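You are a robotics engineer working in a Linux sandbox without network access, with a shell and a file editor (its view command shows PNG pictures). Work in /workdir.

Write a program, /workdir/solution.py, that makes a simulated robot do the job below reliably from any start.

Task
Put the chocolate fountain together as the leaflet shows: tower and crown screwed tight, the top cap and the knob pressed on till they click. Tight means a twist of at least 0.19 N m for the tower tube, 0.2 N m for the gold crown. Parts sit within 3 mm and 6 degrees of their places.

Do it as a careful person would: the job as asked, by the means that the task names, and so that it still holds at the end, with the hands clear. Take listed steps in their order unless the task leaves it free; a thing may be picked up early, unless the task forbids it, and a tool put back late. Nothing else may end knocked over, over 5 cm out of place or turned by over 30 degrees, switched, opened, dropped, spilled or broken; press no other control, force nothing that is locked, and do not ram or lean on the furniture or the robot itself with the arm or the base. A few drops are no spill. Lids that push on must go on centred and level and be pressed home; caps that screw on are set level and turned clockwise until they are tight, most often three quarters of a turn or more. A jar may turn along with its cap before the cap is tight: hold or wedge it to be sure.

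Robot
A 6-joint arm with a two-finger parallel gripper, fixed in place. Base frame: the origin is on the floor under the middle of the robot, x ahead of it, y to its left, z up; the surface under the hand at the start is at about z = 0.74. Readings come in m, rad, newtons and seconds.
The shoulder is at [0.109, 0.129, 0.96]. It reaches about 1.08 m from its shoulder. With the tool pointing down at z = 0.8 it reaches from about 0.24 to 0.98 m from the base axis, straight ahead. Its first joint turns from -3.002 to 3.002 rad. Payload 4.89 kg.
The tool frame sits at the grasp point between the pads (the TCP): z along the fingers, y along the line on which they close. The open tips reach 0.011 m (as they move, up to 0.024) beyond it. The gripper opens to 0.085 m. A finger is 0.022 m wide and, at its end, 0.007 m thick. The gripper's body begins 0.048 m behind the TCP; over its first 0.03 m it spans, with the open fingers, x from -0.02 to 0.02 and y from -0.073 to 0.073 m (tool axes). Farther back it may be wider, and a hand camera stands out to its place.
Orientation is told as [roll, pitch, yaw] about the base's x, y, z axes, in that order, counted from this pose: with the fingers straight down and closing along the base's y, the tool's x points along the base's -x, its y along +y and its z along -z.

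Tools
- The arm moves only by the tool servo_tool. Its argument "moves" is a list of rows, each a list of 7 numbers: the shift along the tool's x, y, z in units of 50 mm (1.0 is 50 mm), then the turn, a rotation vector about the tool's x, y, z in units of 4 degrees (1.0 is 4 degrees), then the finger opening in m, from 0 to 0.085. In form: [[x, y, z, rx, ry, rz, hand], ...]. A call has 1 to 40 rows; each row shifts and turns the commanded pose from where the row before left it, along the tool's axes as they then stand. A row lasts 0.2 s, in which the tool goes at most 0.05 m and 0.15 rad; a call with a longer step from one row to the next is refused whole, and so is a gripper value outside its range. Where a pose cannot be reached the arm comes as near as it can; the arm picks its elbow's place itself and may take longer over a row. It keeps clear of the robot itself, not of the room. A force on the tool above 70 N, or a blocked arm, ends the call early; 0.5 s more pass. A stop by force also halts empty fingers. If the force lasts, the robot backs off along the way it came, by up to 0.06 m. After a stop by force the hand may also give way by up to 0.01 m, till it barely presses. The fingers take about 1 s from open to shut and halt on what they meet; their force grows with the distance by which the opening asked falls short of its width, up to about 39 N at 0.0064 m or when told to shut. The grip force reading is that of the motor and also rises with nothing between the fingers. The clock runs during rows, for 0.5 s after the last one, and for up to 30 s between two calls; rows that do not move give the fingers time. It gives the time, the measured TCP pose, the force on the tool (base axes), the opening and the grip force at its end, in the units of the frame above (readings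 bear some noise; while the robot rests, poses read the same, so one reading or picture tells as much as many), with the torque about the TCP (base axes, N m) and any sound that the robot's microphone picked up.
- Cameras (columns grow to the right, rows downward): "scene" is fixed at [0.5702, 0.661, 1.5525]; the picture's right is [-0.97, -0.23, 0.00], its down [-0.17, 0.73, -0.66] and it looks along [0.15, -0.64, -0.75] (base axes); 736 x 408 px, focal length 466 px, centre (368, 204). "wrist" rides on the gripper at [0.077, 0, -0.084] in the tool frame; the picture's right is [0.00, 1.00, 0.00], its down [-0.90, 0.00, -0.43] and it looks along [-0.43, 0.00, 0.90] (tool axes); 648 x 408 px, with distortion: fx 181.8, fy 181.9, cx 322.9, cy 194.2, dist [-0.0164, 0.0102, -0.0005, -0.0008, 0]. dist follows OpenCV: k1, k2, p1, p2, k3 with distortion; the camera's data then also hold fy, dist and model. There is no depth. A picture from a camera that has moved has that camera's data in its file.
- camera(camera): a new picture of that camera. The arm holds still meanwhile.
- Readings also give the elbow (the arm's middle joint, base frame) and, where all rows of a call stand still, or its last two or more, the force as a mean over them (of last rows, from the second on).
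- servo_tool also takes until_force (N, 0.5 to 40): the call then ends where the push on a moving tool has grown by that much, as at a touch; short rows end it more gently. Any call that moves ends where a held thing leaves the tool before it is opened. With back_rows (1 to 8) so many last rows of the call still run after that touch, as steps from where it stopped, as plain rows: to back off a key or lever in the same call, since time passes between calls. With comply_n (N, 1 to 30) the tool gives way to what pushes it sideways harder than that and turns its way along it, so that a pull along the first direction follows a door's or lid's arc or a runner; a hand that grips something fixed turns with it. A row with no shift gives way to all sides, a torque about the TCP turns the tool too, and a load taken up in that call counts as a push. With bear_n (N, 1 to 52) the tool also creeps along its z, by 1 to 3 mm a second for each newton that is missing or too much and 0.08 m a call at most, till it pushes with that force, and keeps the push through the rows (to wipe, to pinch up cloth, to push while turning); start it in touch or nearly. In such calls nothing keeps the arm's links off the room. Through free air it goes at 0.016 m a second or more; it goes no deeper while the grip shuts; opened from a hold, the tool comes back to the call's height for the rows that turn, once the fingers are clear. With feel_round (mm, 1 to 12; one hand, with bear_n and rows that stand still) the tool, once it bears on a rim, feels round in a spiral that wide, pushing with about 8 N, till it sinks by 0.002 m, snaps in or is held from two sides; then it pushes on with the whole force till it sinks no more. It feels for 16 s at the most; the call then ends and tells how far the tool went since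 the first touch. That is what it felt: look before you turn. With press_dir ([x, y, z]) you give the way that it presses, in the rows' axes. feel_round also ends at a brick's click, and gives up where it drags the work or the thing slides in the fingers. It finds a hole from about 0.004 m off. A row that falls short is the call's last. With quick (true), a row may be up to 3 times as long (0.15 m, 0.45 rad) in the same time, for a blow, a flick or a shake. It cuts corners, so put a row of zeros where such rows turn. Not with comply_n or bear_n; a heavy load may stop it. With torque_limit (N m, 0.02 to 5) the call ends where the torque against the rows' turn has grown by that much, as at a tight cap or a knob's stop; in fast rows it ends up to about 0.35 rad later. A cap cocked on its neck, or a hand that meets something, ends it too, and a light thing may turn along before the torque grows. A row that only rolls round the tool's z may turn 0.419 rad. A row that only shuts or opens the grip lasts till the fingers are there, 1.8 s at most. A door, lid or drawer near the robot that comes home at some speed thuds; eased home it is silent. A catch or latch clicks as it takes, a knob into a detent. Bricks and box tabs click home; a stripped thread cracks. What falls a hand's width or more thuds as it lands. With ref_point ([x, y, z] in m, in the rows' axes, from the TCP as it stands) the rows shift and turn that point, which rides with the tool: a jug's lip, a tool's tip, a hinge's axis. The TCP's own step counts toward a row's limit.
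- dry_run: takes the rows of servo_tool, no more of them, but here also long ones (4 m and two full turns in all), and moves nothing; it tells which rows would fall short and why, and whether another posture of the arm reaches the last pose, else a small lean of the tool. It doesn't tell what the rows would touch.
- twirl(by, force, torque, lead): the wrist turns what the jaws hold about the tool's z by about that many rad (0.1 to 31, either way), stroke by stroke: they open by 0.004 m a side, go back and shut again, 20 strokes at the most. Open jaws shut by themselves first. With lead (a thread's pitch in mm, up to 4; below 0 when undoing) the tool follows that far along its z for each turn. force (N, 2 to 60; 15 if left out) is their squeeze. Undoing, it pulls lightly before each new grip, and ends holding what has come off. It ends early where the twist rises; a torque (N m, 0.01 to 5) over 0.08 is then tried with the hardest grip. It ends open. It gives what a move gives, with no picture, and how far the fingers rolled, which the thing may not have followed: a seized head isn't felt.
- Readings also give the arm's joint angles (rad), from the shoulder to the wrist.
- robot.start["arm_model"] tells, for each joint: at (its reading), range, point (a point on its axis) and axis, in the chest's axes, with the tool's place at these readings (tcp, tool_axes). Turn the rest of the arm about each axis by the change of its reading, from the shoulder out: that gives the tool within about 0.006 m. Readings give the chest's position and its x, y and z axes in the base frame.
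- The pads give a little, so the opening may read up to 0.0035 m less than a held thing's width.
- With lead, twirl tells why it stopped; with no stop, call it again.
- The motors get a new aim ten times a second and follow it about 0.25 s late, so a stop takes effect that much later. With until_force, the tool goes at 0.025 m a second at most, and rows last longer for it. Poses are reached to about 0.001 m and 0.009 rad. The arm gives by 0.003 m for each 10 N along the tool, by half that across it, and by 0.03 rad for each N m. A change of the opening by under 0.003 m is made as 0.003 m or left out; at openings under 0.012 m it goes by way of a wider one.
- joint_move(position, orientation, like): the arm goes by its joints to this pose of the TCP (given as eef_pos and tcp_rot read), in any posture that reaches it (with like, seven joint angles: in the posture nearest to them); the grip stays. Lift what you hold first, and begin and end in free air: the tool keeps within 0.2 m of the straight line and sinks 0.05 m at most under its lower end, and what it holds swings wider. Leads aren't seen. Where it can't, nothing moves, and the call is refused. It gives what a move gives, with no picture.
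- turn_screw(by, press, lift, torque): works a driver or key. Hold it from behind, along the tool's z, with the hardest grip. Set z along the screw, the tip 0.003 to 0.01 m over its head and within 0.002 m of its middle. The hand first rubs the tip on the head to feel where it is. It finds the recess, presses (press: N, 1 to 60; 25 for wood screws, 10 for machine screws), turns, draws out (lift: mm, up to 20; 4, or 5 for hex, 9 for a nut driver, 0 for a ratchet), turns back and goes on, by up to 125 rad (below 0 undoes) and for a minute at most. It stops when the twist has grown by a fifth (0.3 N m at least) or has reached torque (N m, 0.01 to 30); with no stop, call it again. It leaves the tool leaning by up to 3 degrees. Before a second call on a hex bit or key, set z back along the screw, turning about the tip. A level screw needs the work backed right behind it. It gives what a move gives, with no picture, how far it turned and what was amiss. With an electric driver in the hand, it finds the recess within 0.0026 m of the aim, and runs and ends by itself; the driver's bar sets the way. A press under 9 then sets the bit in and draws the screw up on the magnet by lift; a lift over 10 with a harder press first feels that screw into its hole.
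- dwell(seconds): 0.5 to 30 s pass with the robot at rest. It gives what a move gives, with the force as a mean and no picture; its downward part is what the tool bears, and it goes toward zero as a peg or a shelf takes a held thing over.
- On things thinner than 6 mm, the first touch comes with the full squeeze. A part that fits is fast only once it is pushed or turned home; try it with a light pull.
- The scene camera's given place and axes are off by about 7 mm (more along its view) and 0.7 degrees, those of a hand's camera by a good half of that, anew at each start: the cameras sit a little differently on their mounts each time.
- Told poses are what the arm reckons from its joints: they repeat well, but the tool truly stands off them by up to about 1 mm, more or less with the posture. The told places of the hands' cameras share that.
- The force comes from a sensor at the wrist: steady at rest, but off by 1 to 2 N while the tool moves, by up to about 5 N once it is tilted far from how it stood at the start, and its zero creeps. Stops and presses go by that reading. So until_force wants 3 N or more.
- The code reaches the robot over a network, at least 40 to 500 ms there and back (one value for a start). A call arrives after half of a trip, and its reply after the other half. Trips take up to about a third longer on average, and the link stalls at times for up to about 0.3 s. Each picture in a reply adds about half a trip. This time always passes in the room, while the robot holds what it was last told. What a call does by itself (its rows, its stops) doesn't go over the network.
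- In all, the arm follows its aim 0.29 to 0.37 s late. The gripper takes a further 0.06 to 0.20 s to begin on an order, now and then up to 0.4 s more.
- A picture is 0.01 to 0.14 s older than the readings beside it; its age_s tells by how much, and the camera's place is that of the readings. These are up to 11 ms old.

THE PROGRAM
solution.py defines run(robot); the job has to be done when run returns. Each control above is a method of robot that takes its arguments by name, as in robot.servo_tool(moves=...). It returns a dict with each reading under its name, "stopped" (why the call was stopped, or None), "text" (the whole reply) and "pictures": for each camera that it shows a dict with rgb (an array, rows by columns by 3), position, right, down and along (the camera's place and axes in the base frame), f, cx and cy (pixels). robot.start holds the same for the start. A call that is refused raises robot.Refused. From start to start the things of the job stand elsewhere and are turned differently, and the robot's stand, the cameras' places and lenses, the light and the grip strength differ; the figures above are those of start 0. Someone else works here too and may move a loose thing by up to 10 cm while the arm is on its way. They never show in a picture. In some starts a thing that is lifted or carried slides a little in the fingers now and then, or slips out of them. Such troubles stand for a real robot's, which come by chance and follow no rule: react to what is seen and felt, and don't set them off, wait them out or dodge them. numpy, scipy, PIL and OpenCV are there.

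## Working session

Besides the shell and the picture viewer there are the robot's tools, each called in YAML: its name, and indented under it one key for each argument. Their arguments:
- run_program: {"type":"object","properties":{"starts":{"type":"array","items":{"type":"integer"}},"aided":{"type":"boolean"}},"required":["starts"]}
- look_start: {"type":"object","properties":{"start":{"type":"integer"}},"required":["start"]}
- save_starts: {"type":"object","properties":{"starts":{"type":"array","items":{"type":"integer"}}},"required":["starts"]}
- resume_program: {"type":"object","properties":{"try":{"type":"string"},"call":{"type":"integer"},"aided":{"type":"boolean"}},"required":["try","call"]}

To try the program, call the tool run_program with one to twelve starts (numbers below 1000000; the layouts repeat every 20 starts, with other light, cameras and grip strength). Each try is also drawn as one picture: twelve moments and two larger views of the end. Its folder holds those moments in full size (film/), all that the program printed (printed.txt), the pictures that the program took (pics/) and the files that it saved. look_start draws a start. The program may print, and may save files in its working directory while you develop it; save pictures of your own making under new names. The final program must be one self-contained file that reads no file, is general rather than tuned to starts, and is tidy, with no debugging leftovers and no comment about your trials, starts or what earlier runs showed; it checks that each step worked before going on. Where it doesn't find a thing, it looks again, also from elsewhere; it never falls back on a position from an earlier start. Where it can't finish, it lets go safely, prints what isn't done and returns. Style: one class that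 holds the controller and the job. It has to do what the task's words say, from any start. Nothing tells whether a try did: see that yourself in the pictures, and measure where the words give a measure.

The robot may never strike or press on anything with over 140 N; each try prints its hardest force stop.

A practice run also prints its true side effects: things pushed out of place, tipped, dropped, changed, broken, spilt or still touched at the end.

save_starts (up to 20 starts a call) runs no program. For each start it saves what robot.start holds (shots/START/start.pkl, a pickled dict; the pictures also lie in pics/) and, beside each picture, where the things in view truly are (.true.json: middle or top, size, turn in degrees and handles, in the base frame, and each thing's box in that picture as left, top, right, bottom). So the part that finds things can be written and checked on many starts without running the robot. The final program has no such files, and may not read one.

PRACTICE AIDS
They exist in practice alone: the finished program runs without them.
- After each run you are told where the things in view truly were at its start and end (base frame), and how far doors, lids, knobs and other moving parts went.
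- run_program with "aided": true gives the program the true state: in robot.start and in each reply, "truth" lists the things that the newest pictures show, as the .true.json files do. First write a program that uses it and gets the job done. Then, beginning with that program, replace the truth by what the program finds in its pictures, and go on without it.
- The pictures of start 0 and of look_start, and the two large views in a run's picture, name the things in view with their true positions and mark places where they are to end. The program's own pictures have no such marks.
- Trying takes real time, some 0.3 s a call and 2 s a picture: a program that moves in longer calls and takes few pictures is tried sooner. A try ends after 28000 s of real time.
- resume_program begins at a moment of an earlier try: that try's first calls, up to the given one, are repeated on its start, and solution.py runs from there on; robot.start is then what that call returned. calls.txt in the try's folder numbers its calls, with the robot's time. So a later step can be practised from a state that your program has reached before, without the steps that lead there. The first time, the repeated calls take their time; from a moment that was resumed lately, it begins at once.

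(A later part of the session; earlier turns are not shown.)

```bash
cd /workdir && sed -n 520,960p dev/fountain.py
```

```text
        if not self.held or self.held.kind in PEGS:
            return []
        poses, axis, chains = self.forward(np.linspace(start, goal, 4)), self.things['bowl'].pos, []
        offsets = poses.rot @ middle(self.held)
        first, *_, last = poses.pos + offsets - axis
        beside = SHAPES['bowl'].radius + self.held.shape.radius + 0.02
        if np.hypot(*last[:2]) < 0.02 and np.hypot(*first[:2]) > beside:
            for rise, out, swing in product((0.02, 0.05, 0.09), (0, 0.03), (0, 0.5, -0.5)):
                spot = axis + about('z', swing) @ unit(first * [1, 1, 0]) * (beside + out)
                places = spot + np.outer([first[2] + rise, last[2] + 0.025], UP)
                chains.append(np.vstack([start, self.inverse(places - offsets[1:3], poses.rot[1:3]), goal]))
        return [chain for chain in chains if np.isfinite(chain).all()]

    def route(self, start, goal, balls):
        """Postures that lead from start to goal clear of everything, or None."""
        plain, wild = self.detours(start, goal)
        ends = self.gaps(np.array([start, goal]), balls)
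        for margin, growth, chains in ((0.012, 0.1, self.carries(start, goal)), (0.03, 0.15, plain),
                                       (0.012, 0.1, plain), (0.008, 0.04, [*plain, *wild])):
            for chain in chains:
                legs = [np.linspace(a, b, 1 + int(np.ceil(np.abs(b - a) @ [50, 45, 35, 16, 16, 8])))[1:]
                        for a, b in zip(chain, chain[1:])]
                path = np.vstack([start] + legs)
                if len(path) < 2 or not self.allowed(chain[1:] if self.allowed(start) else chain[2:]).all():
                    continue
                way = np.linalg.norm(self.forward(path).pos[:, None] - self.forward(path[[0, -1]]).pos, axis=2)
                needed = np.minimum(margin, (ends - 0.002 + growth * way).min(1))
                if (self.gaps(path[::4], balls) >= needed[::4]).all() and (self.gaps(path, balls) >= needed).all():
                    return path
        return None

    def travel(self, goal, opening=None):
        """Goes to a posture round all that is in the way; tells whether it got there.

        Empty fingers take the given opening, on the way if there is room for that.
        """
        balls = self.moving_balls()
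        if opening is not None and self.gaps(self.joints, hand_balls(opening)) > 0.005:
            self.opening = opening
            balls = np.vstack([balls, hand_balls(opening)]) if self.gaps(goal, balls) > 0.01 else hand_balls(opening)
        if np.abs(goal - self.joints).max() > 0.01:
            path = self.route(self.joints, goal, balls)
            if path is None:
                return False
            poses = self.forward(path[1:])
            arrived = self.follow(poses.pos, poses.rot, step=0.03 if self.held else 0.045)
            if not arrived or np.linalg.norm(self.pos - poses.pos[-1]) > 0.01:
                return False
        if opening is not None and abs(self.width - opening) > 0.003:
            self.grip(opening)
        return True

    def grip(self, opening):
        """Opens or shuts the fingers and waits for them."""
        self.opening = float(np.clip(opening, 0, OPEN))
        self.send(np.zeros((1, 6)))

    # ------------------------------------------------------------------ pictures

    def view(self, picture, on_hand):
        """A picture without distortion, with its camera's data, its usable pixels and its edges."""
        fx, fy = picture['f'], picture.get('fy', picture['f'])
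        lens = np.array([[fx, 0, picture['cx']], [0, fy, picture['cy']], [0, 0, 1]])
        rgb = np.array(picture['rgb'], np.float32)
        free = np.pad(np.ones((rgb.shape[0] - 2, rgb.shape[1] - 2), np.uint8), 1)
        if 'dist' in picture:
            distortion = np.array(picture['dist'], float)
            maps = cv2.initUndistortRectifyMap(lens, distortion, None, lens, rgb.shape[1::-1], cv2.CV_32FC1)
            rgb = cv2.remap(rgb, *maps, cv2.INTER_CUBIC, borderMode=cv2.BORDER_REPLICATE)
            free = cv2.remap(free, *maps, cv2.INTER_NEAREST)
            free[[0, -1]] = free[:, [0, -1]] = 0
        axes = np.array([picture['right'], picture['down'], picture['along']], float).T
        seen = Record(lens=lens, told_pos=np.array(picture['position'], float), on_hand=on_hand,
                      told_rot=Rotation.from_matrix(axes).as_matrix(), free=free, blurred={})
        if on_hand:
            self.blank_hand(seen)
        seen.free = cv2.erode(seen.free, np.ones((5, 5), np.uint8))
        gain = 160 / np.percentile(rgb[::4, ::4][seen.free[::4, ::4] > 0], 75)
        seen.rgb = cv2.GaussianBlur(rgb, (0, 0), 0.6) * gain
        slope = cv2.Sobel(seen.rgb, -1, 1, 0) / 8 + 1j * cv2.Sobel(seen.rgb, -1, 0, 1) / 8
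        doubled = (slope ** 2).sum(2)
        seen.edges = (doubled / (np.abs(doubled) + 40) * seen.free).astype(np.complex64)
        return seen

    def blank_hand(self, seen):
        """Marks the pixels that show the hand itself as unusable."""
        balls, (eye, facing) = hand_balls(min(self.width, OPEN)), self.eye(seen)
        local = (self.pos + balls[:, :3] @ self.rot.T - eye) @ facing
        for (x, y, z), radius in zip(local, balls[:, 3] + 0.0015):
            if z > radius + 0.015:
                centre = (seen.lens @ [x / z, y / z, 1])[:2]
                size = seen.lens[0, 0] * radius * np.hypot(z, np.hypot(x, y) / 2) / z ** 2
                cv2.circle(seen.free, tuple(map(int, centre.round())), int(size), 0, -1)

    def look(self, camera='wrist'):
        """A new view."""
        reply = self.robot.camera(camera=camera)
        if 'eef_pos' in reply:
            self.read(reply)
        return self.view(reply['pictures'][camera], camera == 'wrist')

    def eye(self, seen):
        """The camera's place and axes, corrected for how it sits on its mount."""
        if not seen.on_hand:
            return seen.told_pos, seen.told_rot
        return seen.told_pos + seen.told_rot @ self.mount[:3], seen.told_rot @ turn(self.mount[3:])

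    def project(self, seen, points, tangents=None):
        """Pixels of points as complex numbers, whether they are in sight, and their edges' normals."""
        eye, facing = self.eye(seen)
        local = (points - eye) @ facing
        depth = np.maximum(local[..., 2], 1e-3)
        x, y = local[..., 0] / depth, local[..., 1] / depth
        pixels = x * seen.lens[0, 0] + seen.lens[0, 2] + 1j * (y * seen.lens[1, 1] + seen.lens[1, 2])
        visible = (self.pick(seen.free, pixels) > 0) & (depth > 0.02)
        if tangents is None:
            return pixels, visible
        t = tangents @ facing
        normals = (t[..., 1] - y * t[..., 2]) - 1j * (t[..., 0] - x * t[..., 2])
        return pixels, visible, normals / np.maximum(np.abs(normals), 1e-9)

    @staticmethod
    def pick(image, pixels):
        """An image's values at pixels."""
        rows = np.clip(pixels.imag + 0.5, 0, image.shape[0] - 1).astype(int)
        return image[rows, np.clip(pixels.real + 0.5, 0, image.shape[1] - 1).astype(int)]

    def outline(self, body, seen):
        """Points and tangents of the edges that a thing turns to a camera."""
        form, eye = body.shape, self.eye(seen)[0]
        local = (eye - body.pos) @ body.rot
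        r, h, dr, dh = form.strips.T
        cosine = (r + dr * (local[2] - h) / dh) / max(np.hypot(local[0], local[1]), 1e-6)
        r, h, dr, dh = np.tile(form.strips[np.abs(cosine) < 0.98], (2, 1)).T
        half = np.arccos(cosine[np.abs(cosine) < 0.98])
        a = np.arctan2(local[1], local[0]) + np.append(half, -half)
        points = body.pos + np.vstack([form.points, np.c_[r * np.cos(a), r * np.sin(a), h]]) @ body.rot.T
        tangents = np.vstack([form.tangents, np.c_[dr * np.cos(a), dr * np.sin(a), dh]]) @ body.rot.T
        if form.half_width:
            return points, tangents
        sight = points[:, None] + unit(eye - points)[:, None] * np.arange(0.002, 2 * form.reach, 0.002)[:, None]
        shown = distance(body, sight).min(1) > -0.0007
        return points[shown], tangents[shown]

    def agreement(self, seen, points, tangents, blur=0.0):
        """How well the picture's edges agree with model edges, and which of these are in sight."""
        if blur and blur not in seen.blurred:
            parts = np.dstack([seen.edges.real, seen.edges.imag])
            seen.blurred.clear()
            seen.blurred[blur] = cv2.GaussianBlur(parts, (0, 0), blur).view(np.complex64)[..., 0]
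        edges = seen.blurred.get(blur, seen.edges)
        pixels, visible, normals = self.project(seen, points, tangents)
        return (self.pick(edges, pixels) * normals.conj() ** 2).real * visible, visible

    def score(self, body, views):
        """The share of a thing's outline that the pictures bear out."""
        found = [self.agreement(seen, *self.outline(body, seen)) for seen in views]
        return sum(f[0].sum() for f in found) / (sum(f[1].sum() for f in found) + 10)

    def evenness(self, body, views):
        """The score of a thing's edges in the direction that is borne out least; stripes get none."""
        least = []
        for seen in views:
            points, tangents = self.outline(body, seen)
            agreed, visible = self.agreement(seen, points, tangents)
            normals = self.project(seen, points, tangents)[2]
            weights = (normals[:, None] * np.exp(-1j * np.arange(8) * np.pi / 8)).real ** 4 * visible[:, None]
            least.append((agreed @ weights / (weights.sum(0) + 1)).min())
        return np.mean(least or [0])

    def likeness(self, body, views):
        """How much the pictures show of a thing, by outline and colour."""
        fill = self.overlap(body, views) ** 4 if body.shape.colour == 'red' else 1
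        return body.score * fill * self.colouring(body.shape, views, body.pos[None], body.rot[None])[0]

    def overlap(self, body, views):
        """How well a convex thing's silhouette matches the patch of its colour, from 0 to 1."""
        shared, either = 0, 1
        for seen in views:
            rim = self.project(seen, body.pos + body.shape.points @ body.rot.T)[0]
            size = np.abs(rim - rim.mean()).max()
            steps = np.linspace(-1.5, 1.5, 90)
            pixels = rim.mean() + size * (steps + 1j * steps[:, None])
            corners = ((rim - pixels[0, 0]) / size / (steps[1] - steps[0]))[:, None].view(float)
            inside = cv2.fillConvexPoly(np.zeros(pixels.shape), cv2.convexHull(corners.round().astype(np.int32)), 1)
            patch, free = self.tint(seen, pixels, body.shape.colour), self.pick(seen.free, pixels)
            shared += (np.minimum(inside, patch) * free).sum()
            either += (np.maximum(inside, patch) * free).sum()
        return shared / either

    def tint(self, seen, pixels, colour):
        """How much the pixels have of a colour, from 0 to 1."""
        rgb = self.pick(seen.rgb, pixels) * (self.balance if seen.on_hand else 1)
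        red, green, blue = np.moveaxis(rgb + 8, -1, 0)
        light, warmth, yellow = rgb.mean(-1), (red - blue) / (red + blue), (green - blue) / (green + blue)
        if colour == 'red':
            return ramp((red - green) / (red + green) - np.maximum(yellow, 0), 0.06, 0.15)
        if colour == 'gold':
            return ramp(yellow, 0.15, 0.3)
        if colour == 'blue':
            return ramp(warmth, -0.04, -0.12)
        if colour == 'black':
            return ramp(light, 110, 60)
        grey = ramp(np.abs(warmth - 0.01), 0.11, 0.05)
        return grey * ramp(light, 90, 130) if colour == 'white' else grey

    def colouring(self, form, views, pos, rot):
        """How well the pictures show a thing's colour at many poses, from 0.2 to 1."""
        if not form.colour or not views:
            return np.ones(len(pos))
        spots, total, count, best = pos[:, None] + form.spots @ np.swapaxes(rot, -1, -2), 0, 0, 0
        for seen in views:
            pixels, visible = self.project(seen, spots)
            tinted = (self.tint(seen, pixels, form.colour) * visible).sum(1)
            total, count, best = total + tinted, count + visible.sum(1), np.maximum(best, tinted)
        return 0.2 + 0.5 * total / np.maximum(count, len(form.spots)) + 0.3 * best / len(form.spots)

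    def sweep(self, kind, views, pos, rot, blur):
        """Scores many poses of a thing at once, by its plainest edges and its colour."""
        if len(pos) > BATCH:
            return np.concatenate([self.sweep(kind, views, pos[some], rot[some], blur) for some in batches(len(pos))])
        form, total, count = SHAPES[kind], np.zeros(len(pos)), 0
        usable = form.plain if rot[0, 2, 2] > 0.8 or form.height > 0.1 else len(form.points)
        chosen = np.linspace(0, usable - 1, min(usable, 48 if len(form.strips) < 20 else 24)).astype(int)
        points = pos[:, None] + form.points[chosen] @ np.swapaxes(rot, -1, -2)
        tangents = form.tangents[chosen] @ np.swapaxes(rot, -1, -2)
        radii, heights = form.strips[form.strips[:, 3] > 0.95][::1 if len(form.strips) < 8 else 3, :2].T[..., None]
        for seen in views:
            axis = rot[:, None, :, 2]
            side = unit(np.cross(axis, self.eye(seen)[0] - pos[:, None]))
            walls = np.hstack([pos[:, None] + heights * axis + way * radii * side for way in (-1, 1)])
            edges = np.hstack([points, walls]), np.hstack([tangents, np.broadcast_to(axis, walls.shape)])
            agreed, visible = self.agreement(seen, *edges, blur)
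            total, count = total + agreed.sum(1), count + visible.sum(1)
        least = 0.9 * (len(chosen) + 2 * len(radii)) * np.clip(len(views), 1, 2)
        return total / np.maximum(count, least) * self.colouring(form, views, pos, rot)

    def matches(self, body, seen, reach):
        """Edges found within reach pixels of a thing's outline: points, planes, misses and weights."""
        points, tangents = self.outline(body, seen)
        pixels, visible, normals = self.project(seen, points, tangents)
        points, pixels, normals = points[visible], pixels[visible], normals[visible]
        if not len(points):
            return points, points, np.zeros(0), np.zeros(0)
        offsets = np.linspace(-1, 1, 2 * int(np.ceil(reach * 2 + 2)) + 1) * np.ceil(reach * 2 + 2) / 2
        across = pixels[:, None] + normals[:, None] * offsets
        profile = sum(cv2.remap(seen.rgb, p.real.astype(np.float32), p.imag.astype(np.float32), cv2.INTER_CUBIC)
                      for p in (across + k * 1j * normals[:, None] for k in (-0.7, 0.7))) / 2
        slope = np.linalg.norm(profile[:, 2:] - profile[:, :-2], axis=2)
        peaks = (slope[:, 1:-1] >= slope[:, :-2]) & (slope[:, 1:-1] >= slope[:, 2:])
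        merit = peaks * np.sqrt(slope[:, 1:-1]) * np.exp(-(offsets[2:-2] / reach) ** 2)
        best, each = merit.argmax(1) + 1, np.arange(len(points))
        before, peak, after = slope[each, best - 1], slope[each, best], slope[each, best + 1]
        bend = np.minimum(before - 2 * peak + after, -1e-6)
        misses = offsets[best + 1] + 0.25 * np.clip((before - after) / bend, -1, 1)
        aligned = (self.pick(seen.edges, pixels + normals * misses) * normals.conj() ** 2).real
        weights = (merit.max(1) > 0) * np.clip((peak - 3) / 20, 0, 1) * np.clip(aligned * 2, 0, 1)
        eye, facing = self.eye(seen)
        local = (points - eye) @ facing
        slant = -(normals.real * local[:, 0] + normals.imag * local[:, 1]) / local[:, 2]
        planes = np.c_[normals.real, normals.imag, slant] * (seen.lens[0, 0] / local[:, 2:]) @ facing.T
        return points, planes, misses, weights

    def adjust(self, bodies, views, spread, reaches, frame=np.eye(3), calibrate=False):
        """Moves things till their outlines lie on the pictures' edges.

        spread tells how far their places and turns may be off along the axes of frame. With
        calibrate, the hand camera's seat on its mount is fitted along with them.
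        """
        spreads = np.append(np.tile(spread, len(bodies)), [0.005] * 3 + [0.01] * 3 if calibrate else [])
        stiffness = np.diag(1 / np.square(spreads))
        moved = np.append(np.zeros(6 * len(bodies)), self.mount if calibrate else [])
        for reach in reaches:
            pivots, found = [middle(body) for body in bodies], []
            for (k, body), seen in product(enumerate(bodies), views):
                points, planes, misses, weights = self.matches(body, seen, reach)
                slopes = np.zeros((len(points), len(moved)))
                slopes[:, 6 * k:6 * k + 6] = np.c_[planes @ frame, np.cross(points - pivots[k], planes) @ frame]
                if calibrate:
                    eye, facing = self.eye(seen)
                    slopes[:, -6:] = -np.c_[planes @ facing, np.cross(points - eye, planes) @ facing]
                found.append((slopes, misses, weights))
            slopes, misses, weights = map(np.concatenate, zip(*found))
            change = np.zeros(len(moved))
            for scale in (reach, reach / 2, reach / 3, reach / 3):
                weighted = slopes.T * (weights / (1 + ((misses - slopes @ change) / scale) ** 2))
                change = np.linalg.solve(weighted @ slopes + stiffness, weighted @ misses - stiffness @ moved)
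            moved += change
            for body, pivot, step in zip(bodies, pivots, change.reshape(-1, 6)):
                twist = turn(frame @ step[3:])
                body.pos, body.rot = pivot + frame @ step[:3] + twist @ (body.pos - pivot), twist @ body.rot
            if calibrate:
                self.mount = moved[-6:].copy()

    def fit(self, guess, views, spread, reaches=(3, 2, 1.5, 1.2, 1.2), frame=np.eye(3)):
        """A fitted copy of a thing, with its score."""
        body = thing(guess.kind, guess.pos, guess.rot)
        self.adjust([body], views, spread, reaches if views else (), frame)
        body.score = self.score(body, views)
        return body

    # ------------------------------------------------------------------ finding the base and the leaflet

    def best_upright(self, kind, views, places, yaws, blur, spread, tries=4):
        """The best fit of an upright thing among the given places and turns."""
        pos, yaw = np.broadcast_arrays(places, np.asarray(yaws, float)[..., None])
        pos, yaw = pos.reshape(-1, 3), yaw.reshape(-1, 3)[:, 0]
        scores = self.sweep(kind, views, pos, about('z', yaw), blur)
        fits, reaches = [], (2 * blur + 2, 2 * blur + 2, blur + 2, 3, 2, 1.5)
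        for _ in range(tries):
            best = scores.argmax()
            fits.append(self.fit(thing(kind, pos[best], about('z', yaw[best])), views, spread, reaches))
            scores[(np.linalg.norm(pos - pos[best], axis=1) < 0.025) & (np.abs(yaw - yaw[best]) < 0.2)] = -1
        return max(fits, key=lambda body: self.likeness(body, views))

    def grid(self, centre, half, pitch, rot=np.eye(3)):
        """Places on the table within a rectangle."""
        x, y = np.meshgrid(*(np.arange(-size, size + 1e-9, pitch) for size in half))
        return [centre[0], centre[1], self.table] + np.c_[x.ravel(), y.ravel(), np.zeros(x.size)] @ rot.T

    def spot_bowl(self, seen):
        """The bowl's best fit anywhere within reach."""
        places = self.grid(self.shoulder, (1.1, 1.1), 0.006)
        span = np.linalg.norm(places[:, :2] - ARM_FOOT, axis=1)
        places = places[(span > 0.3) & (span < 1.05) & self.project(seen, places + RIM * UP)[1]]
        if not len(places):
            return None
        return self.best_upright('bowl', [seen], places, 0.0, 1.5, [0.02, 0.02, 0.02, 0.02, 0.02, 1e-3])

    def spot_board(self, kind, side, views):
        """A board's best fit on one side of the base."""
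        box = self.things['control box']
        places = self.grid(box.pos + box.rot @ [0, 0.25 * side, 0], (0.1, 0.1), 0.008)
        yaws = heading(box.rot) + np.arange(-42, 43, 3) * DEG
        return self.best_upright(kind, views, places[:, None], yaws, 3, [0.02, 0.02, 1e-4, 1e-4, 1e-4, 0.1], 2)

    def spot_leaflet(self, views):
        """The leaflet's best fit on any side of the bowl."""
        yaws = np.arange(0, 360, 4) * DEG
        offsets = self.grid((0.22, 0), (0.09, 0.17), 0.012)
        places = self.things['bowl'].pos * [1, 1, 0] + offsets @ about('z', -yaws)
        return self.best_upright('leaflet', views, places, yaws[:, None], 3, [0.03, 0.03, 0.01, 0.02, 0.02, 0.1], 8)

    def fit_leaflet(self, views):
        """The leaflet's best fit near where it is thought to be."""
        leaflet = self.things['leaflet']
        places = self.grid(leaflet.pos, (0.056, 0.056), 0.008)[:, None]
        yaws = heading(leaflet.rot) + np.arange(-8, 9, 2) * DEG
        return self.best_upright('leaflet', views, places, yaws, 2, [0.03, 0.03, 0.002, 0.005, 0.005, 0.1], 2)

    def spot_box(self, views):
        """The control box's best fit on any side of the bowl."""
        bowl, yaws = self.things['bowl'], np.arange(0, 360, 2) * DEG
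        spread = [0.003, 0.003, 1e-4, 1e-4, 1e-4, 0.05]
        return self.best_upright('control box', self.without(views, [bowl]), bowl.pos, yaws, 1, spread)

    def viewpoints(self, target, span, earlier, liked, slant):
        """Postures in which the hand camera sees a point, the best first, and the lines from the point to it."""
        leans = about('y', np.array([0, 15, 30, 45, 60, -20]) * DEG)
        rot = about('z', np.arange(0, 360, 15) * DEG)[:, None] @ DOWNWARD @ leans
        rot = np.vstack([rot.reshape(-1, 3, 3), self.rot[None]] + ([] if liked is None else [liked[None]]))
        rays = np.array([(-np.tan(e * DEG), np.tan(s * DEG), 1) for e in (12, 24) for s in (0, -22, 22)])
        rays = np.vstack([unit(rays) * size for size in (1, 1.2, 1.5)])
        rot, rays = np.repeat(rot, len(rays), 0), np.tile(rays, (len(rot), 1))
        back = -np.einsum('nij,nj->ni', rot, rays) * span
        q = self.inverse(target + back - rot @ LENS, rot)
        cost = np.square(np.maximum(np.abs(angle_between(back, UP) - slant) - (0.1 if slant else 0.3), 0) / 0.35)
        cost += 4 * (np.linalg.norm(rays, axis=1) - 1) + 0.5 * np.abs(rays[:, 1])
        cost += np.abs(q - self.joints) @ [0.5, 0.5, 0.5, 0.5, 0.5, 0.4]
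        if liked is not None:
            cost += 6 * Rotation.from_matrix(liked.T @ rot).magnitude()
        for seen in earlier:
            cost += np.square(np.maximum(0.7 - angle_between(back, self.eye(seen)[0] - target), 0) / 0.25)
        order = np.flatnonzero(self.allowed(q))
        order = order[np.argsort(cost[order])]
        return q[order], back[order]

    def peer(self, target, span, earlier=(), liked=None, skip=(), slant=0.0):
        """Takes the hand camera to about span from a point and returns its view, or None.

        It looks at about that slant from the vertical if it can, and from another side than the
        earlier views did. liked is the tool's preferred turn. The things in skip may be in the line of sight.
        """
        q, back = self.viewpoints(target, span, earlier, liked, slant)
        balls, failures = self.moving_balls() if self.held else hand_balls(OPEN), 0
        for some in batches(len(q), 60):
            sight = target + back[some, None] * np.linspace(0.15, 1, 30)[:, None]
            clear = self.gaps(q[some], balls) > 0.015
            for name, body in self.things.items():
                if name not in skip:
                    clear &= distance(body, sight).min(1) > 0.006
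            for posture in q[some][clear][:3]:
                if self.travel(posture, None if self.held else OPEN):
                    return self.look()
                failures += 1
            if failures > 8:
                break
        return None

    def circle_bowl(self, turns):
        """Views of the bowl with the hand at the given yaws and leans, in degrees."""
        bowl = self.things['bowl']
        facing = about('z', np.arctan2(*(bowl.pos[1::-1] - ARM_FOOT[::-1])))
        rots = [facing @ about('z', yaw * DEG) @ DOWNWARD @ about('y', lean * DEG) for yaw, lean in turns]
        views = [self.peer(bowl.pos + RIM * UP, 0.23, liked=rot, skip=self.done) for rot in rots]
        return [seen for seen in views if seen]

    def find_base(self):
        """Finds the bowl and the leaflet, measures the bowl from all round and returns these views.

        If the fixed camera doesn't show the bowl well, the arm swings aside for another picture.
        """
        scene, first = self.view(self.robot.start['pictures']['scene'], False), self.joints
        for swing in (0, 0.5, -0.5):
            if swing:
                self.travel(first + [swing, -0.2, 0, -0.2, 0, 0])
                scene = self.look('scene')
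            bowl = self.spot_bowl(scene)
            if bowl and bowl.score > (0.3 if swing < 0 else 0.45):
                self.things['bowl'] = bowl
                self.things['leaflet'] = self.spot_leaflet([scene])
                self.note('scene bowl %.2f leaflet %.2f' % (bowl.score, self.things['leaflet'].score))
                views = self.circle_bowl(((0, 35), (-80, 0), (0, -20), (80, 0), (150, 0)))
                if self.solve_mount(views):
                    return views
        raise Unfinished('the base was not found')

    def base_stands(self, seen):
        """Whether a picture leaves no doubt that the bowl is still where it was."""
        bowl, (seen,) = self.things['bowl'], self.without([seen], [self.in_hand()])
        fitted = self.fit(bowl, [seen], STANDING)
        shown = self.project(seen, self.outline(bowl, seen)[0])[1].sum()
        self.note('bowl %.2f n %d moved %s' % (fitted.score, shown, ((fitted.pos - bowl.pos) / MM).round(1)))
        return shown < 60 or fitted.score > 0.2 and np.linalg.norm((fitted.pos - bowl.pos)[:2]) < 0.003

    def follow_base(self):
        """Measures the base again; what is on it goes along."""
        old, views = self.things['bowl'].pos.copy(), self.circle_bowl(((0, 0), (-70, 0), (70, 0)))
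        spread = [0.02, 0.02, 1e-4, 1e-4, 1e-4, 1e-4]
        bowl = self.best_upright('bowl', views, self.grid(old, (0.13, 0.13), 0.003), 0.0, 1, spread)
        self.note('FOLLOW BASE %.2f %s' % (bowl.score, ((bowl.pos - old) / MM).round(1)))
```

```bash
cd /workdir && sed -n 960,1400p dev/fountain.py
```

```text
        self.note('FOLLOW BASE %.2f %s' % (bowl.score, ((bowl.pos - old) / MM).round(1)))
        if bowl.score > 0.35:
            self.displace('bowl', (bowl.pos - old) * [1, 1, 0])
            if np.linalg.norm(bowl.pos - old) > 0.005:
                self.things['control box'] = self.spot_box(views)

    def follow_leaflet(self):
        """Measures the leaflet again."""
        leaflet, views = self.things['leaflet'], []
        for side in (-0.1, 0.1):
            views += filter(None, [self.peer(leaflet.pos + leaflet.rot @ [0.09, side, 0.17], 0.3, skip=self.things)])
        fitted = self.fit_leaflet(views) if views else leaflet
        self.note('FOLLOW LEAFLET %.2f %s' % (self.score(fitted, views), ((fitted.pos - leaflet.pos) / MM).round(1)))
        if self.score(fitted, views) > 0.35 and np.linalg.norm(middle(fitted) - middle(leaflet)) > 0.012:
            self.things['leaflet'] = fitted

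    def find_pin(self):
        """Measures how the base is turned by the pin that takes the knob."""
        box, views = self.things['control box'], []
        self.tag = 'box'
        for _ in range(2):
            views += filter(None, [self.peer(self.seat('knob'), 0.16, views, skip=['control box'])])
        yaws = heading(box.rot) + np.arange(-10, 10, 0.25) * DEG
        places = box.pos + np.vstack([about('z', yaws) @ [off - KNOB_OFFSET, 0, 0.032] for off in (-MM, 0, MM)])
        pin = self.best_upright('pin', views, places, 0.0, 0, [0.002, 0.002, 0.001, 1e-4, 1e-4, 1e-4], 1)
        self.note('pin %.2f %s' % (pin.score, ((pin.pos - self.seat('knob')) @ box.rot / MM).round(1)))
        if pin.score > 0.35:
            box.rot = about('z', np.arctan2(*(box.pos - pin.pos)[1::-1]))

    def solve_mount(self, views):
        """Fits the bowl's place and the hand camera's seat on its mount; tells whether the views allowed that."""
        places = self.grid(self.things['bowl'].pos, (0.12, 0.12), 0.004)
        equations = [np.diag([0, 0, 0.5, 0.2, 0.2, 0.2, 0.1, 0.1, 0.1])]
        values = [np.eye(9)[2] * 0.5 * (TABLE + RIM)]
        for seen in views:
            spread = [0.02, 0.02, 0.02, 0.01, 0.01, 1e-4]
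            bowl = self.best_upright('bowl', [seen], places, 0.0, 2, spread, 1)
            near = self.grid(bowl.pos, (0.012, 0.012), 0.0015) + np.arange(-0.018, 0.02, 0.003)[:, None, None] * UP
            bowl = self.best_upright('bowl', [seen], near, 0.0, 0, spread, 1)
            if bowl.score > 0.6:
                centre = bowl.pos + RIM * bowl.rot[:, 2]
                levers = np.cross(centre - seen.told_pos, seen.told_rot.T).T
                equations.append(np.c_[np.eye(3), -seen.told_rot, levers])
                values.append(centre)
        if len(values) < 4:
            return False
        solution = np.linalg.lstsq(np.vstack(equations), np.concatenate(values), rcond=None)[0]
        self.mount = solution[3:]
        self.things['bowl'] = thing('bowl', solution[:3] - RIM * UP)
        self.adjust([self.things['bowl']], views, STANDING, (2, 1.5, 1.2, 1.2), calibrate=True)
        basin = self.things['bowl'].pos + np.array(around(78, 80, 24)) * MM
        steel = np.median(np.vstack([self.pick(seen.rgb, self.project(seen, basin)[0]) for seen in views]), 0)
        self.balance = steel.mean() / steel * [1.02, 1, 0.98]
        return True

    def without(self, views, bodies):
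        """Copies of views in which the given things are blanked out."""
        copies = []
        for seen in views:
            free, (eye, facing) = seen.free.copy(), self.eye(seen)
            for body in bodies:
                points = surface(body)
                pixels = self.project(seen, points[(points - eye) @ facing[:, 2] > 0.02])[0]
                if len(pixels) > 2:
                    hull = cv2.convexHull(np.c_[pixels.real, pixels.imag].round().astype(np.int32))
                    cv2.fillConvexPoly(free, hull, 0)
            copies.append(Record(**{**vars(seen), 'free': free}))
        return copies

    def overview(self, wide=False):
        """Views of the table on both sides of the base, or else round it and farther out."""
        box = self.things['control box']
        if wide:
            spots = [(-0.18, 0.4), (0.1, 0.45), (0.16, 0.05), (0.16, -0.1), (0.1, -0.45), (-0.18, -0.4),
                     (-0.2, -0.12), (0, 0), (-0.2, 0.12)]
        else:
            spots = [(-0.06, 0.16), (-0.06, 0.33), (0.1, 0.33), (0.1, 0.16),
                     (0.1, -0.15), (0.1, -0.32), (-0.06, -0.32), (-0.06, -0.15)]
        low = self.things.keys() - {'leaflet'}
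        views = [self.peer(box.pos + box.rot @ [x, y, 0.02], 0.3, skip=low) for x, y in spots]
        return [seen for seen in views if seen]

    # ------------------------------------------------------------------ finding the parts

    def nearest(self, views, point, count):
        """The views that show a point largest."""
        views = [seen for seen in views if self.project(seen, point[None])[1][0]]
        return sorted(views, key=lambda seen: np.linalg.norm(self.eye(seen)[0] - point) / seen.lens[0, 0])[:count]

    def busy(self, views, places, colour, share):
        """The given share of the places round which the pictures have the most edges and most of a colour."""
        edges = count = tinted = 0
        spots = places + (self.ground(places, ['bowl']) + 0.02 - places[:, 2])[:, None] * UP
        for seen in views:
            pixels, visible = self.project(seen, spots)
            blur = 0.012 * seen.lens[0, 0] / (self.eye(seen)[0][2] - self.table)
            edges = edges + self.pick(cv2.GaussianBlur(np.abs(seen.edges), (0, 0), blur), pixels) * visible
            count = count + visible
            if colour:
                rows, columns = np.indices(seen.free.shape)
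                tint = self.tint(seen, columns + 1j * rows, colour) * seen.free
                tinted = tinted + self.pick(cv2.GaussianBlur(tint, (0, 0), blur), pixels) * visible
        merit = edges / (count + 0.5) * (0.05 + tinted / (count + 0.5))
        return places[np.argsort(-merit)[:int(share * len(places))]]

    def ground(self, points, names):
        """The height of the table, or of the named upright things, under points."""
        height = np.full(points.shape[:-1], self.table)
        for name in names:
            body = self.things[name]
            form, local = body.shape, (points - body.pos) @ body.rot
            across = local[..., 0] if form.half_width else np.hypot(local[..., 0], local[..., 1])
            top = form.tops[np.clip((across - form.low[0]) / CELL, 0, len(form.tops) - 1).astype(int)]
            over = np.abs(local[..., 1]) <= (form.half_width or 1)
            height = np.maximum(height, body.pos[2] + np.where(over, top, -1))
        return height

    def resting(self, kind, places, turns):
        """The poses of a part that rests with its middle over each of the places, at each of the turns."""
        form = SHAPES[kind]
        skin = (form.skin[::1 + len(form.skin) // 40] - form.middle) @ turns.transpose(0, 2, 1)
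        points = places[:, None, None] * [1, 1, 0] + skin
        inside = np.linalg.norm((places - self.things['bowl'].pos)[:, :2], axis=1) < 0.085
        heights = self.ground(points, BOARDS + ['control box'])
        heights[inside] = self.ground(points[inside], ['bowl'] + [name for name in self.done if 'tier' in name])
        lifts = heights - skin[..., 2]
        levels = (lifts.max(2) + np.percentile(lifts, 90, axis=2)) / 2
        centres = places[:, None] * [1, 1, 0] + levels[..., None] * UP
        return (centres - turns @ form.middle).reshape(-1, 3), np.tile(turns, (len(places), 1, 1))

    def afloat(self, body, loose=()):
        """How far a part is from touching the fixed or the given loose things, or how deep it is in them."""
        points = surface(body)
        bearers = [self.things[name] for name in BASE + BOARDS + self.done] + list(loose)
        return abs(min(points[:, 2].min() - self.table, *(distance(other, points).min() for other in bearers)))

    def rate(self, body, views):
        """Gives a fitted part its merit: its likeness, less if it floats, is tipped over or matches only stripes."""
        tipped = body.shape.height < 0.1 and body.rot[2, 2] < 0.7
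        floats, striped = ramp(self.afloat(body), 0.0015, 0.006), ramp(self.evenness(body, views), 0.05, -0.1)
        body.merit = self.likeness(body, views) * (1 - 0.25 * floats) * (1 - 0.15 * tipped) * (1 - 0.6 * striped)
        return body

    def refine(self, guess, views):
        """A loose part's best pose near a guess."""
        form, views = guess.shape, self.nearest(views, middle(guess), 6)
        long = form.height > 0.1
        lean = (8 if long or guess.rot[2, 2] < 0.7 else 28) * DEG
        pivot = np.array([0, 0, form.height * (0.5 if long else 0.8)])
        leans = [(0, 0, 0)] + sum((around(lean * k / 4, 0, 4 * k + 2) for k in range(1, 5)), [])
        shifts = MM * np.array(list(product((-3, 0, 3), (-3, 0, 3), range(-12, 13, 3) if long else range(-6, 7, 3))))
        shifts = shifts @ guess.rot.T if long else shifts
        rot = np.tile(guess.rot @ turn(leans), (len(shifts), 1, 1))
        pos = guess.pos + guess.rot @ pivot + np.repeat(shifts, len(leans), 0) - rot @ pivot
        scores = self.sweep(guess.kind, views, pos, rot, 1).reshape(len(shifts), -1)
        starts = {scores[:, 0].argmax() * len(leans), *np.argsort(-scores, axis=None)[:12 if long else 6:3]}
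        fits = [self.fit(thing(guess.kind, pos[k], rot[k]), views, LOOSE, (2.5, 2, 1.5, 1.2)) for k in starts]
        return max((self.rate(body, views) for body in fits), key=lambda body: body.merit)

    def wind(self, auger, views):
        """The auger's best pose among those that its flight alone can't tell apart."""
        wound = [thing('auger', auger.pos + way * auger.rot[:, 2], auger.rot @ about('z', 2 * np.pi * way / LEAD))
                 for way in np.arange(-30, 31, 1.5) * MM]
        best = max(wound, key=lambda body: self.score(body, views))
        return self.rate(self.fit(best, views, LOOSE, (1.5, 1.2)), views)

    def polish(self, guess, views):
        """A loose part's best pose in close views. Lying, it is tried both ways round; leaning, also upright."""
        guesses = [guess, flipped(guess)] if abs(guess.rot[2, 2]) < 0.4 else [guess]
        fits = [self.refine(body, views) for body in guesses]
        fits += [self.refine(body, views) for body in fits]
        if guess.kind == 'auger' and guess.rot[2, 2] < 0.9:
            fits += [self.wind(body, views) for body in fits]
        if fits[-1].rot[2, 2] > 0.9:
            pos, rot = self.resting(guess.kind, middle(fits[-1])[None], upright(fits[-1].rot)[None])
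            standing = self.fit(thing(guess.kind, pos[0], rot[0]), views, STANDING, (2, 1.5, 1.2))
            fits.append(self.rate(self.fit(standing, views, LOOSE, (1, 1)), views))
        return max(fits, key=lambda body: body.merit * body.score)

    def candidates(self, kind, views, places, tilt, count):
        """Fitted poses of a part, tilted by about so much, at the places that look most like it."""
        long = SHAPES[kind].height > 0.1
        yaws = np.arange(0, 360, 360 if abs(np.sin(tilt)) < 0.1 else 6 if long else 20) * DEG
        turns = about('z', yaws) @ about('y', tilt)
        poses = [self.resting(kind, places[some], turns) for some in batches(len(places), BATCH // len(turns))]
        pos, rot = map(np.concatenate, zip(*poses))
        centres, scores, found = pos + rot @ SHAPES[kind].middle, self.sweep(kind, views, pos, rot, 1.5), []
        for _ in range(min(count, len(scores))):
            best = scores.argmax()
            found.append(self.refine(thing(kind, pos[best], rot[best]), views))
            parallel = rot[:, :, 2] @ rot[best, :, 2] > 0.7 + 0.2 * long
            scores[parallel & (np.linalg.norm(centres - centres[best], axis=1) < 0.015)] = -1
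        return found

    def search(self, name, views, centre, half, tilts, taken=()):
        """Fits of a part in a rectangle of the table, the likeliest first, away from the things in taken."""
        kind, found = PARTS[name].kind, []
        long, colour = kind in PEGS, SHAPES[kind].colour
        clear = self.without(views, [self.things[fixed] for fixed in BASE + ['leaflet']])
        for tilt in tilts:
            lying = abs(np.sin(tilt)) > 0.1
            pitch = 0.003 if not lying else 0.008 if kind == 'tube' else 0.004
            share = 0.3 if kind == 'tube' else 0.06 if lying else 0.15
            places = self.grid(centre, half, pitch, self.things['control box'].rot)
            places = places[vacant(places, taken)]
            inside = np.linalg.norm((places - self.things['bowl'].pos)[:, :2], axis=1) < 0.085
            for shown, some in ((clear, places[~inside]), (views, places[inside & (len(tilts) > 1)])):
                if len(some) > 3000:
                    some = self.busy(shown, some, None if colour == 'grey' else colour, share)
                if len(some):
                    found += self.candidates(kind, shown, some, tilt, 4 if lying or len(some) > 500 else 2)
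        if long:
            board, peg = PEGS[name]
            board = self.things[board]
            found.append(self.refine(thing(name, board.pos + board.rot @ peg, board.rot), clear))
        return sorted((body for body in found if vacant(middle(body), taken)), key=lambda body: -body.merit)

    def take_stock(self, views):
        """Gives each part its likeliest place, the clearest part first."""
        box, best, taken = self.things['control box'], dict.fromkeys(PARTS), []
        while best:
            for name, body in best.items():
                if not body or not vacant(middle(body), taken):
                    best[name] = self.search(name, views, box.pos, WORK_AREA, PARTS[name].tilts[:1], taken)[0]
            name = max(best, key=lambda name: best[name].merit)
            self.things[name] = best.pop(name)
            taken.append(self.things[name])

    def survey(self):
        """Finds the base, what stands round it and the parts."""
        views = self.find_base()
        bowl = self.things['bowl']
        self.table = bowl.pos[2]
        box = self.things['control box'] = self.spot_box(views)
        views += self.overview()
        self.things['leaflet'] = self.fit_leaflet(views)
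        clear = self.without(views, [bowl, self.things['leaflet']])
        boards = [self.spot_board(kind, side, clear) for kind, side in zip(BOARDS, (1, -1))]
        self.adjust([bowl, *boards], views, STANDING, (2, 1.5, 1.2, 1.2, 1.2), calibrate=True)
        self.table = bowl.pos[2]
        box.pos = bowl.pos.copy()
        for board in boards:
            board.pos[2] = self.table
            self.things[board.kind] = board
        for name, (board, peg) in PEGS.items():
            self.things[name + ' peg'] = thing('peg', self.things[board].pos + self.things[board].rot @ peg)
        self.homes = {name: self.things[name].pos.copy() for name in EDGES}
        self.take_stock(views)
        self.floor = self.table

    def others(self, name):
        """The loose parts, but for the named one, that were seen clearly where they are thought to be."""
        return [self.things[other] for other in PARTS if other != name and other not in self.done
                and getattr(self.things[other], 'merit', 0) > 0.8 * PARTS[other].sure]

    def examine(self, name, guess, views, tilts):
        """A part's best fit near a guess, with the views and with how far it can be trusted; 1 is enough."""
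        nearby = self.search(name, views, middle(guess), (0.018, 0.018), tilts, self.others(name))
        body = max((self.polish(body, views) for body in [guess] + nearby[:1]), key=lambda body: body.merit)
        body.views = views
        colour = self.colouring(body.shape, views, body.pos[None], body.rot[None])[0]
        weakest = min((self.score(body, [seen]) for seen in views), default=0)
        body.trust = min(body.score, weakest / 0.7) * min(colour / 0.55, 1) / PARTS[name].sure
        body.trust *= ramp(self.evenness(body, views), 0, 0.2) * ramp(self.afloat(body, self.others(name)), 0.02, 0.007)
        return body

    def inspect(self, name, guess):
        """Looks at a place from two sides and returns the part's best fit there."""
        views, skip, self.things[name] = [], [name, name + ' peg'] + self.done, guess
        for _ in range(2):
            views += filter(None, [self.peer(middle(guess), 0.16 + guess.shape.reach / 2, views, skip=skip)])
        body = self.examine(name, guess, views, PARTS[name].tilts)
        if 0.25 < body.trust < (1.45 if np.linalg.norm(middle(body) - middle(guess)) > 0.01 else 1.2):
            again = self.examine(name, body, views, np.union1d(PARTS[name].tilts, ODD_TILTS))
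            body = again if again.trust > 1.1 * body.trust else body
        return body

    def locate(self, name):
        """Measures a loose part, looking round for it if it isn't where it was."""
        last, box = self.things[name], self.things['control box']
        fits, tried = [self.inspect(name, last)], []
        for stage in range(3):
            if fits[-1].trust >= 1:
                break
            if stage == 0:
                views, centre, half = fits[0].views, middle(last), (0.13, 0.13)
            else:
                views, centre, half = self.overview(wide=stage > 1), box.pos, np.add(WORK_AREA, 0.06 * stage)
            for guess in self.search(name, views, centre, half, PARTS[name].tilts, self.others(name))[:6]:
                fresh = all(np.linalg.norm(middle(guess) - place) > 0.015 for place in tried)
                likely = guess.merit > 0.4 * PARTS[name].sure
                if fresh and likely and len(tried) < 2 * stage + 2 and fits[-1].trust < 1:
                    tried.append(middle(guess))
                    fits.append(self.inspect(name, guess))
        body = self.things[name] = max(fits, key=lambda body: body.trust)
        if body.trust < 0.7:
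            raise Unfinished(f'the {name} was not found')

    # ------------------------------------------------------------------ choosing a grasp

    def seat(self, name):
        """Where a part's foot is to be put."""
        box = self.things['control box']
        return self.things['bowl'].pos + box.rot @ [-KNOB_OFFSET if name == 'knob' else 0, 0, PARTS[name].seat]

    def threaded(self, name):
        """Whether a part stands on its place or over it."""
        body = self.things[name]
        return np.linalg.norm((body.pos - self.seat(name))[:2]) < 0.005 and body.rot[2, 2] > 0.95

    def holds(self, name, awkward):
        """The tool's poses in a part's frame at which the pads pinch it, and what each costs."""
        spec = PARTS[name]
        body, long = thing(spec.kind, np.zeros(3)), spec.kind in PEGS
        for radius, low, price in spec.grips:
            balls = hand_balls(2 * radius + 0.002)
            for lean, shift in product(np.arange(-20, 21) * 7.5 * DEG, (0, 1, -1)):
                rot, corner = DOWNWARD @ about('y', lean), HALF_PAD * (abs(np.sin(lean)) + abs(np.cos(lean)))
                shallow = shift * lean > (44 if long else 74) * DEG
                cost = price + (0.6 if shallow else abs(shift)) + (abs(lean) > 110 * DEG)
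                pad = np.array([shift * (corner - 0.006), 0, low + corner])
                pos = pad - rot[:, 2] * (finger_tip(2 * radius) - HALF_PAD)
                if (cost < 1 or awkward) and (distance(body, pos + balls[:, :3] @ rot.T) - balls[:, 3]).min() > -MM:
                    cost += {'auger': 8, 'tube': 0.3}.get(name, 1.5) * lean ** 2
                    yield Record(pos=pos, rot=rot, lean=lean, width=2 * radius, cost=cost)

    @staticmethod
    def strain(q, gaps, wanted):
        """A cost for postures that are near the arm's limits or near other things."""
        excess = [(0.7 - q[..., 2]) / 0.4, (np.abs(q[..., 5]) - 2.6) / 0.3,
                  (np.abs(q[..., 4] - np.pi / 2) - 0.7) / 0.3, 1.7 * (1 - gaps / wanted)]
        return np.square(np.maximum(excess, 0)).sum(0)

    def way_out(self, name):
        """The shift that takes a part off where it lies without pushing anything."""
        body, spec = self.things[name], PARTS[name]
        if self.threaded(name):
            return (self.table + spec.mouth + HOVER - body.pos[2]) * UP
        ways = np.array([UP] + sum((around(np.sin(a * DEG), np.cos(a * DEG), 12) for a in (25, 45, 65)), []))
        steps, points = np.array([0.1, 0.2, 0.4, 0.7, 1]) * STANDOFF, surface(body)
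        cost = 0.002 * angle_between(ways, UP)
        for other, obstacle in self.things.items():
            if other not in (name, name + ' peg'):
                wanted = np.minimum(distance(obstacle, points).min() + 0.2 * steps, 0.1 * steps)
                later = distance(obstacle, points + ways[:, None, None] * steps[:, None, None]).min(2)
                cost += np.maximum(wanted - later, 0).max(1)
        return STANDOFF * ways[cost.argmin() if body.rot[2, 2] < 0.95 or name not in PEGS else 0]

    def picks(self, name, holds):
        """All ways to take hold of a part and lift it."""
        body, skip, lift, found = self.things[name], [name, name + ' peg'], self.way_out(name), []
        turned = body.rot @ SIDES
        for width in sorted({hold.width for hold in holds}):
            some = [hold for hold in holds if hold.width == width]
            pos = np.concatenate([body.pos + turned @ hold.pos for hold in some])
            rot = np.concatenate([turned @ hold.rot for hold in some])
            left, least = np.arange(len(pos)), np.ones(len(pos))
            for share in (0, 0.5, 1):
                gaps = self.room(pos[left] + share * lift, rot[left], hand_balls(width), skip)
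                least[left] = np.minimum(least[left], gaps + 0.002)
                left = left[least[left] > 0.003]
            pos, rot, q = pos[left], rot[left], self.inverse(pos[left], rot[left])
            way_in = pos - np.array([0, 0.3, 0.6, 1])[:, None, None] * STANDOFF * rot[..., 2]
            openings, costs = width + np.array([0.026, 0.016, 0.009]), []
            for opening, price in zip(openings, (0, 0.4, 1.2)):
                gaps = np.minimum(least[left], self.room(way_in, rot, hand_balls(opening), skip).min(0))
                costs.append(np.where(gaps > 0.002, price + self.strain(q, gaps, 0.01), np.inf))
            costs += 0.1 * np.abs(q - self.joints).sum(1)
            for place, axes in self.mishaps:
                alike = np.abs(rot[..., 1] @ axes[:, 1]) ** 8 * np.maximum(rot[..., 2] @ axes[:, 2], 0) ** 8
                costs += 4 * alike * np.exp(-np.square((pos - place) / 0.02).sum(1))
            for k, posture, cost in zip(left, q, costs.T):
                hold, side = some[k // len(SIDES)], k % len(SIDES)
                if np.isfinite(cost.min()):
                    found.append(Record(hold=hold, side=side, posture=posture, opening=openings[cost.argmin()],
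                                        lift=lift, cost=cost.min() + hold.cost))
        return sorted(found, key=lambda pick: pick.cost)

    def placings(self, name, hold):
        """For each side from which a part held that way can be put on: the posture above, the fall and the cost."""
        spec, frame = PARTS[name], self.things['control box'].rot
        rises, balls = np.linspace(spec.mouth + HOVER - spec.seat, 0, 14), hand_balls(hold.width + 0.008)
        pos, rot = self.seat(name) + frame @ SIDES @ hold.pos, frame @ SIDES @ hold.rot
        path = pos + rises[:, None, None] * UP
        gaps = np.minimum.accumulate(self.room(path, rot, balls, [name]), 0)
        needed = 0.0015 if hold.width < 0.045 and name != 'tube' else 0.004
        lowest = np.maximum((gaps > needed).sum(0) - 1, 0)
        falls, q = rises[lowest], self.inverse(path[0], rot)
        retreat = self.room(path[lowest, np.arange(len(SIDES))] - STANDOFF * rot[..., 2], rot, balls, [name])
        cost = self.strain(q, np.minimum(gaps[0], retreat), 0.012)
        cost += np.square(falls / 0.055) + (name == 'tube') * falls / 0.008
        longest = np.clip(spec.mouth - spec.seat - 0.03, 0, 0.12 if self.slack and name in RINGS else 0.06)
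        return q, falls, np.where((gaps[0] > needed) & (retreat > needed) & (falls <= longest), cost, np.inf)

    def rests(self, name):
        """Poses at free spots of the table in which a part may be set down, and what each costs."""
        spec, box = PARTS[name], self.things['control box']
        form, places = SHAPES[spec.kind], self.grid(box.pos, (0.12, 0.42), 0.015, box.rot)
        heights = self.ground(places[:, None] + np.array(around(form.radius + 0.005, 0)), BOARDS)
        places = np.c_[places[:, :2], heights.max(1)][np.ptp(heights, axis=1) < 0.002]
        obstacles = [body for other, body in self.things.items() if other != name and other not in BOARDS]
        room = np.min([distance(body, places + height * UP) for body in obstacles for height in (0.01, 0.08)], 0)
        merit, spots = np.minimum(room, 0.1) - 0.1 * np.linalg.norm(places - self.shoulder, axis=1), []
        for _ in range(6):
            spots.append(places[merit.argmax()])
            merit[np.linalg.norm(places - spots[-1], axis=1) < 0.06] = -1
        tipped = [] if 'tier' in name else [(50, 1), (120, 15)] if name == 'cap' else [(90, 4)]
        tilts = [(0, 0)] + [(way * tilt, cost) for tilt, cost in tipped for way in (1, -1)]
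        turns = np.concatenate([SIDES[::3] @ about('y', tilt * DEG) for tilt, _ in tilts])
        costs = np.tile(np.repeat([cost for _, cost in tilts], len(SIDES[::3])), len(spots))
        pos, rot = self.resting(spec.kind, np.array(spots), turns)
        points = pos[:, None] + form.skin @ rot.transpose(0, 2, 1)
        clear = np.min([distance(body, points).min(1) for body in obstacles], 0) > 0.015
        return Record(pos=pos[clear], rot=rot[clear], costs=costs[clear])

    def parkings(self, name, hold, rests):
        """For each of the rests: the posture above it with a part held that way, no fall, and the cost."""
        pos, rot = rests.pos + rests.rot @ hold.pos, rests.rot @ hold.rot
        path = np.array([pos + STANDOFF * UP, pos, pos - STANDOFF * rot[..., 2]])
        gaps, q = self.room(path, rot, hand_balls(hold.width + 0.011), [name]).min(0), self.inverse(path[0], rot)
        return q, np.zeros(len(q)), np.where(gaps > 0.002, rests.costs + self.strain(q, gaps, 0.012), np.inf)

    def destination(self, name, pick, rests=None):
        """The best way to put a part on, or down on one of the rests, after that pick; None if there is none."""
        hold = pick.hold
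        if not hasattr(hold, 'options'):
            hold.options = self.parkings(name, hold, rests) if rests else self.placings(name, hold)
        postures, falls, costs = hold.options
        costs = costs + 0.1 * np.nan_to_num(np.abs(postures - pick.posture).sum(1))
        if name == 'auger' and not rests:
            costs[(np.arange(len(SIDES)) - pick.side) % (len(SIDES) // 4) > 0] = np.inf
        if not np.isfinite(costs).any():
            return None
        best = costs.argmin()
        return Record(**dict(vars(pick), cost=pick.cost + costs[best], above=postures[best], fall=falls[best],
                             parks=bool(rests)))

    def options(self, name, awkward=False, parks=False):
        """Ways to pick a part up and put it on, or with parks to set it down elsewhere; the cheapest first."""
        holds = list(self.holds(name, awkward))
        if parks and not any(np.isfinite(self.placings(name, hold)[2]).any() for hold in holds):
```

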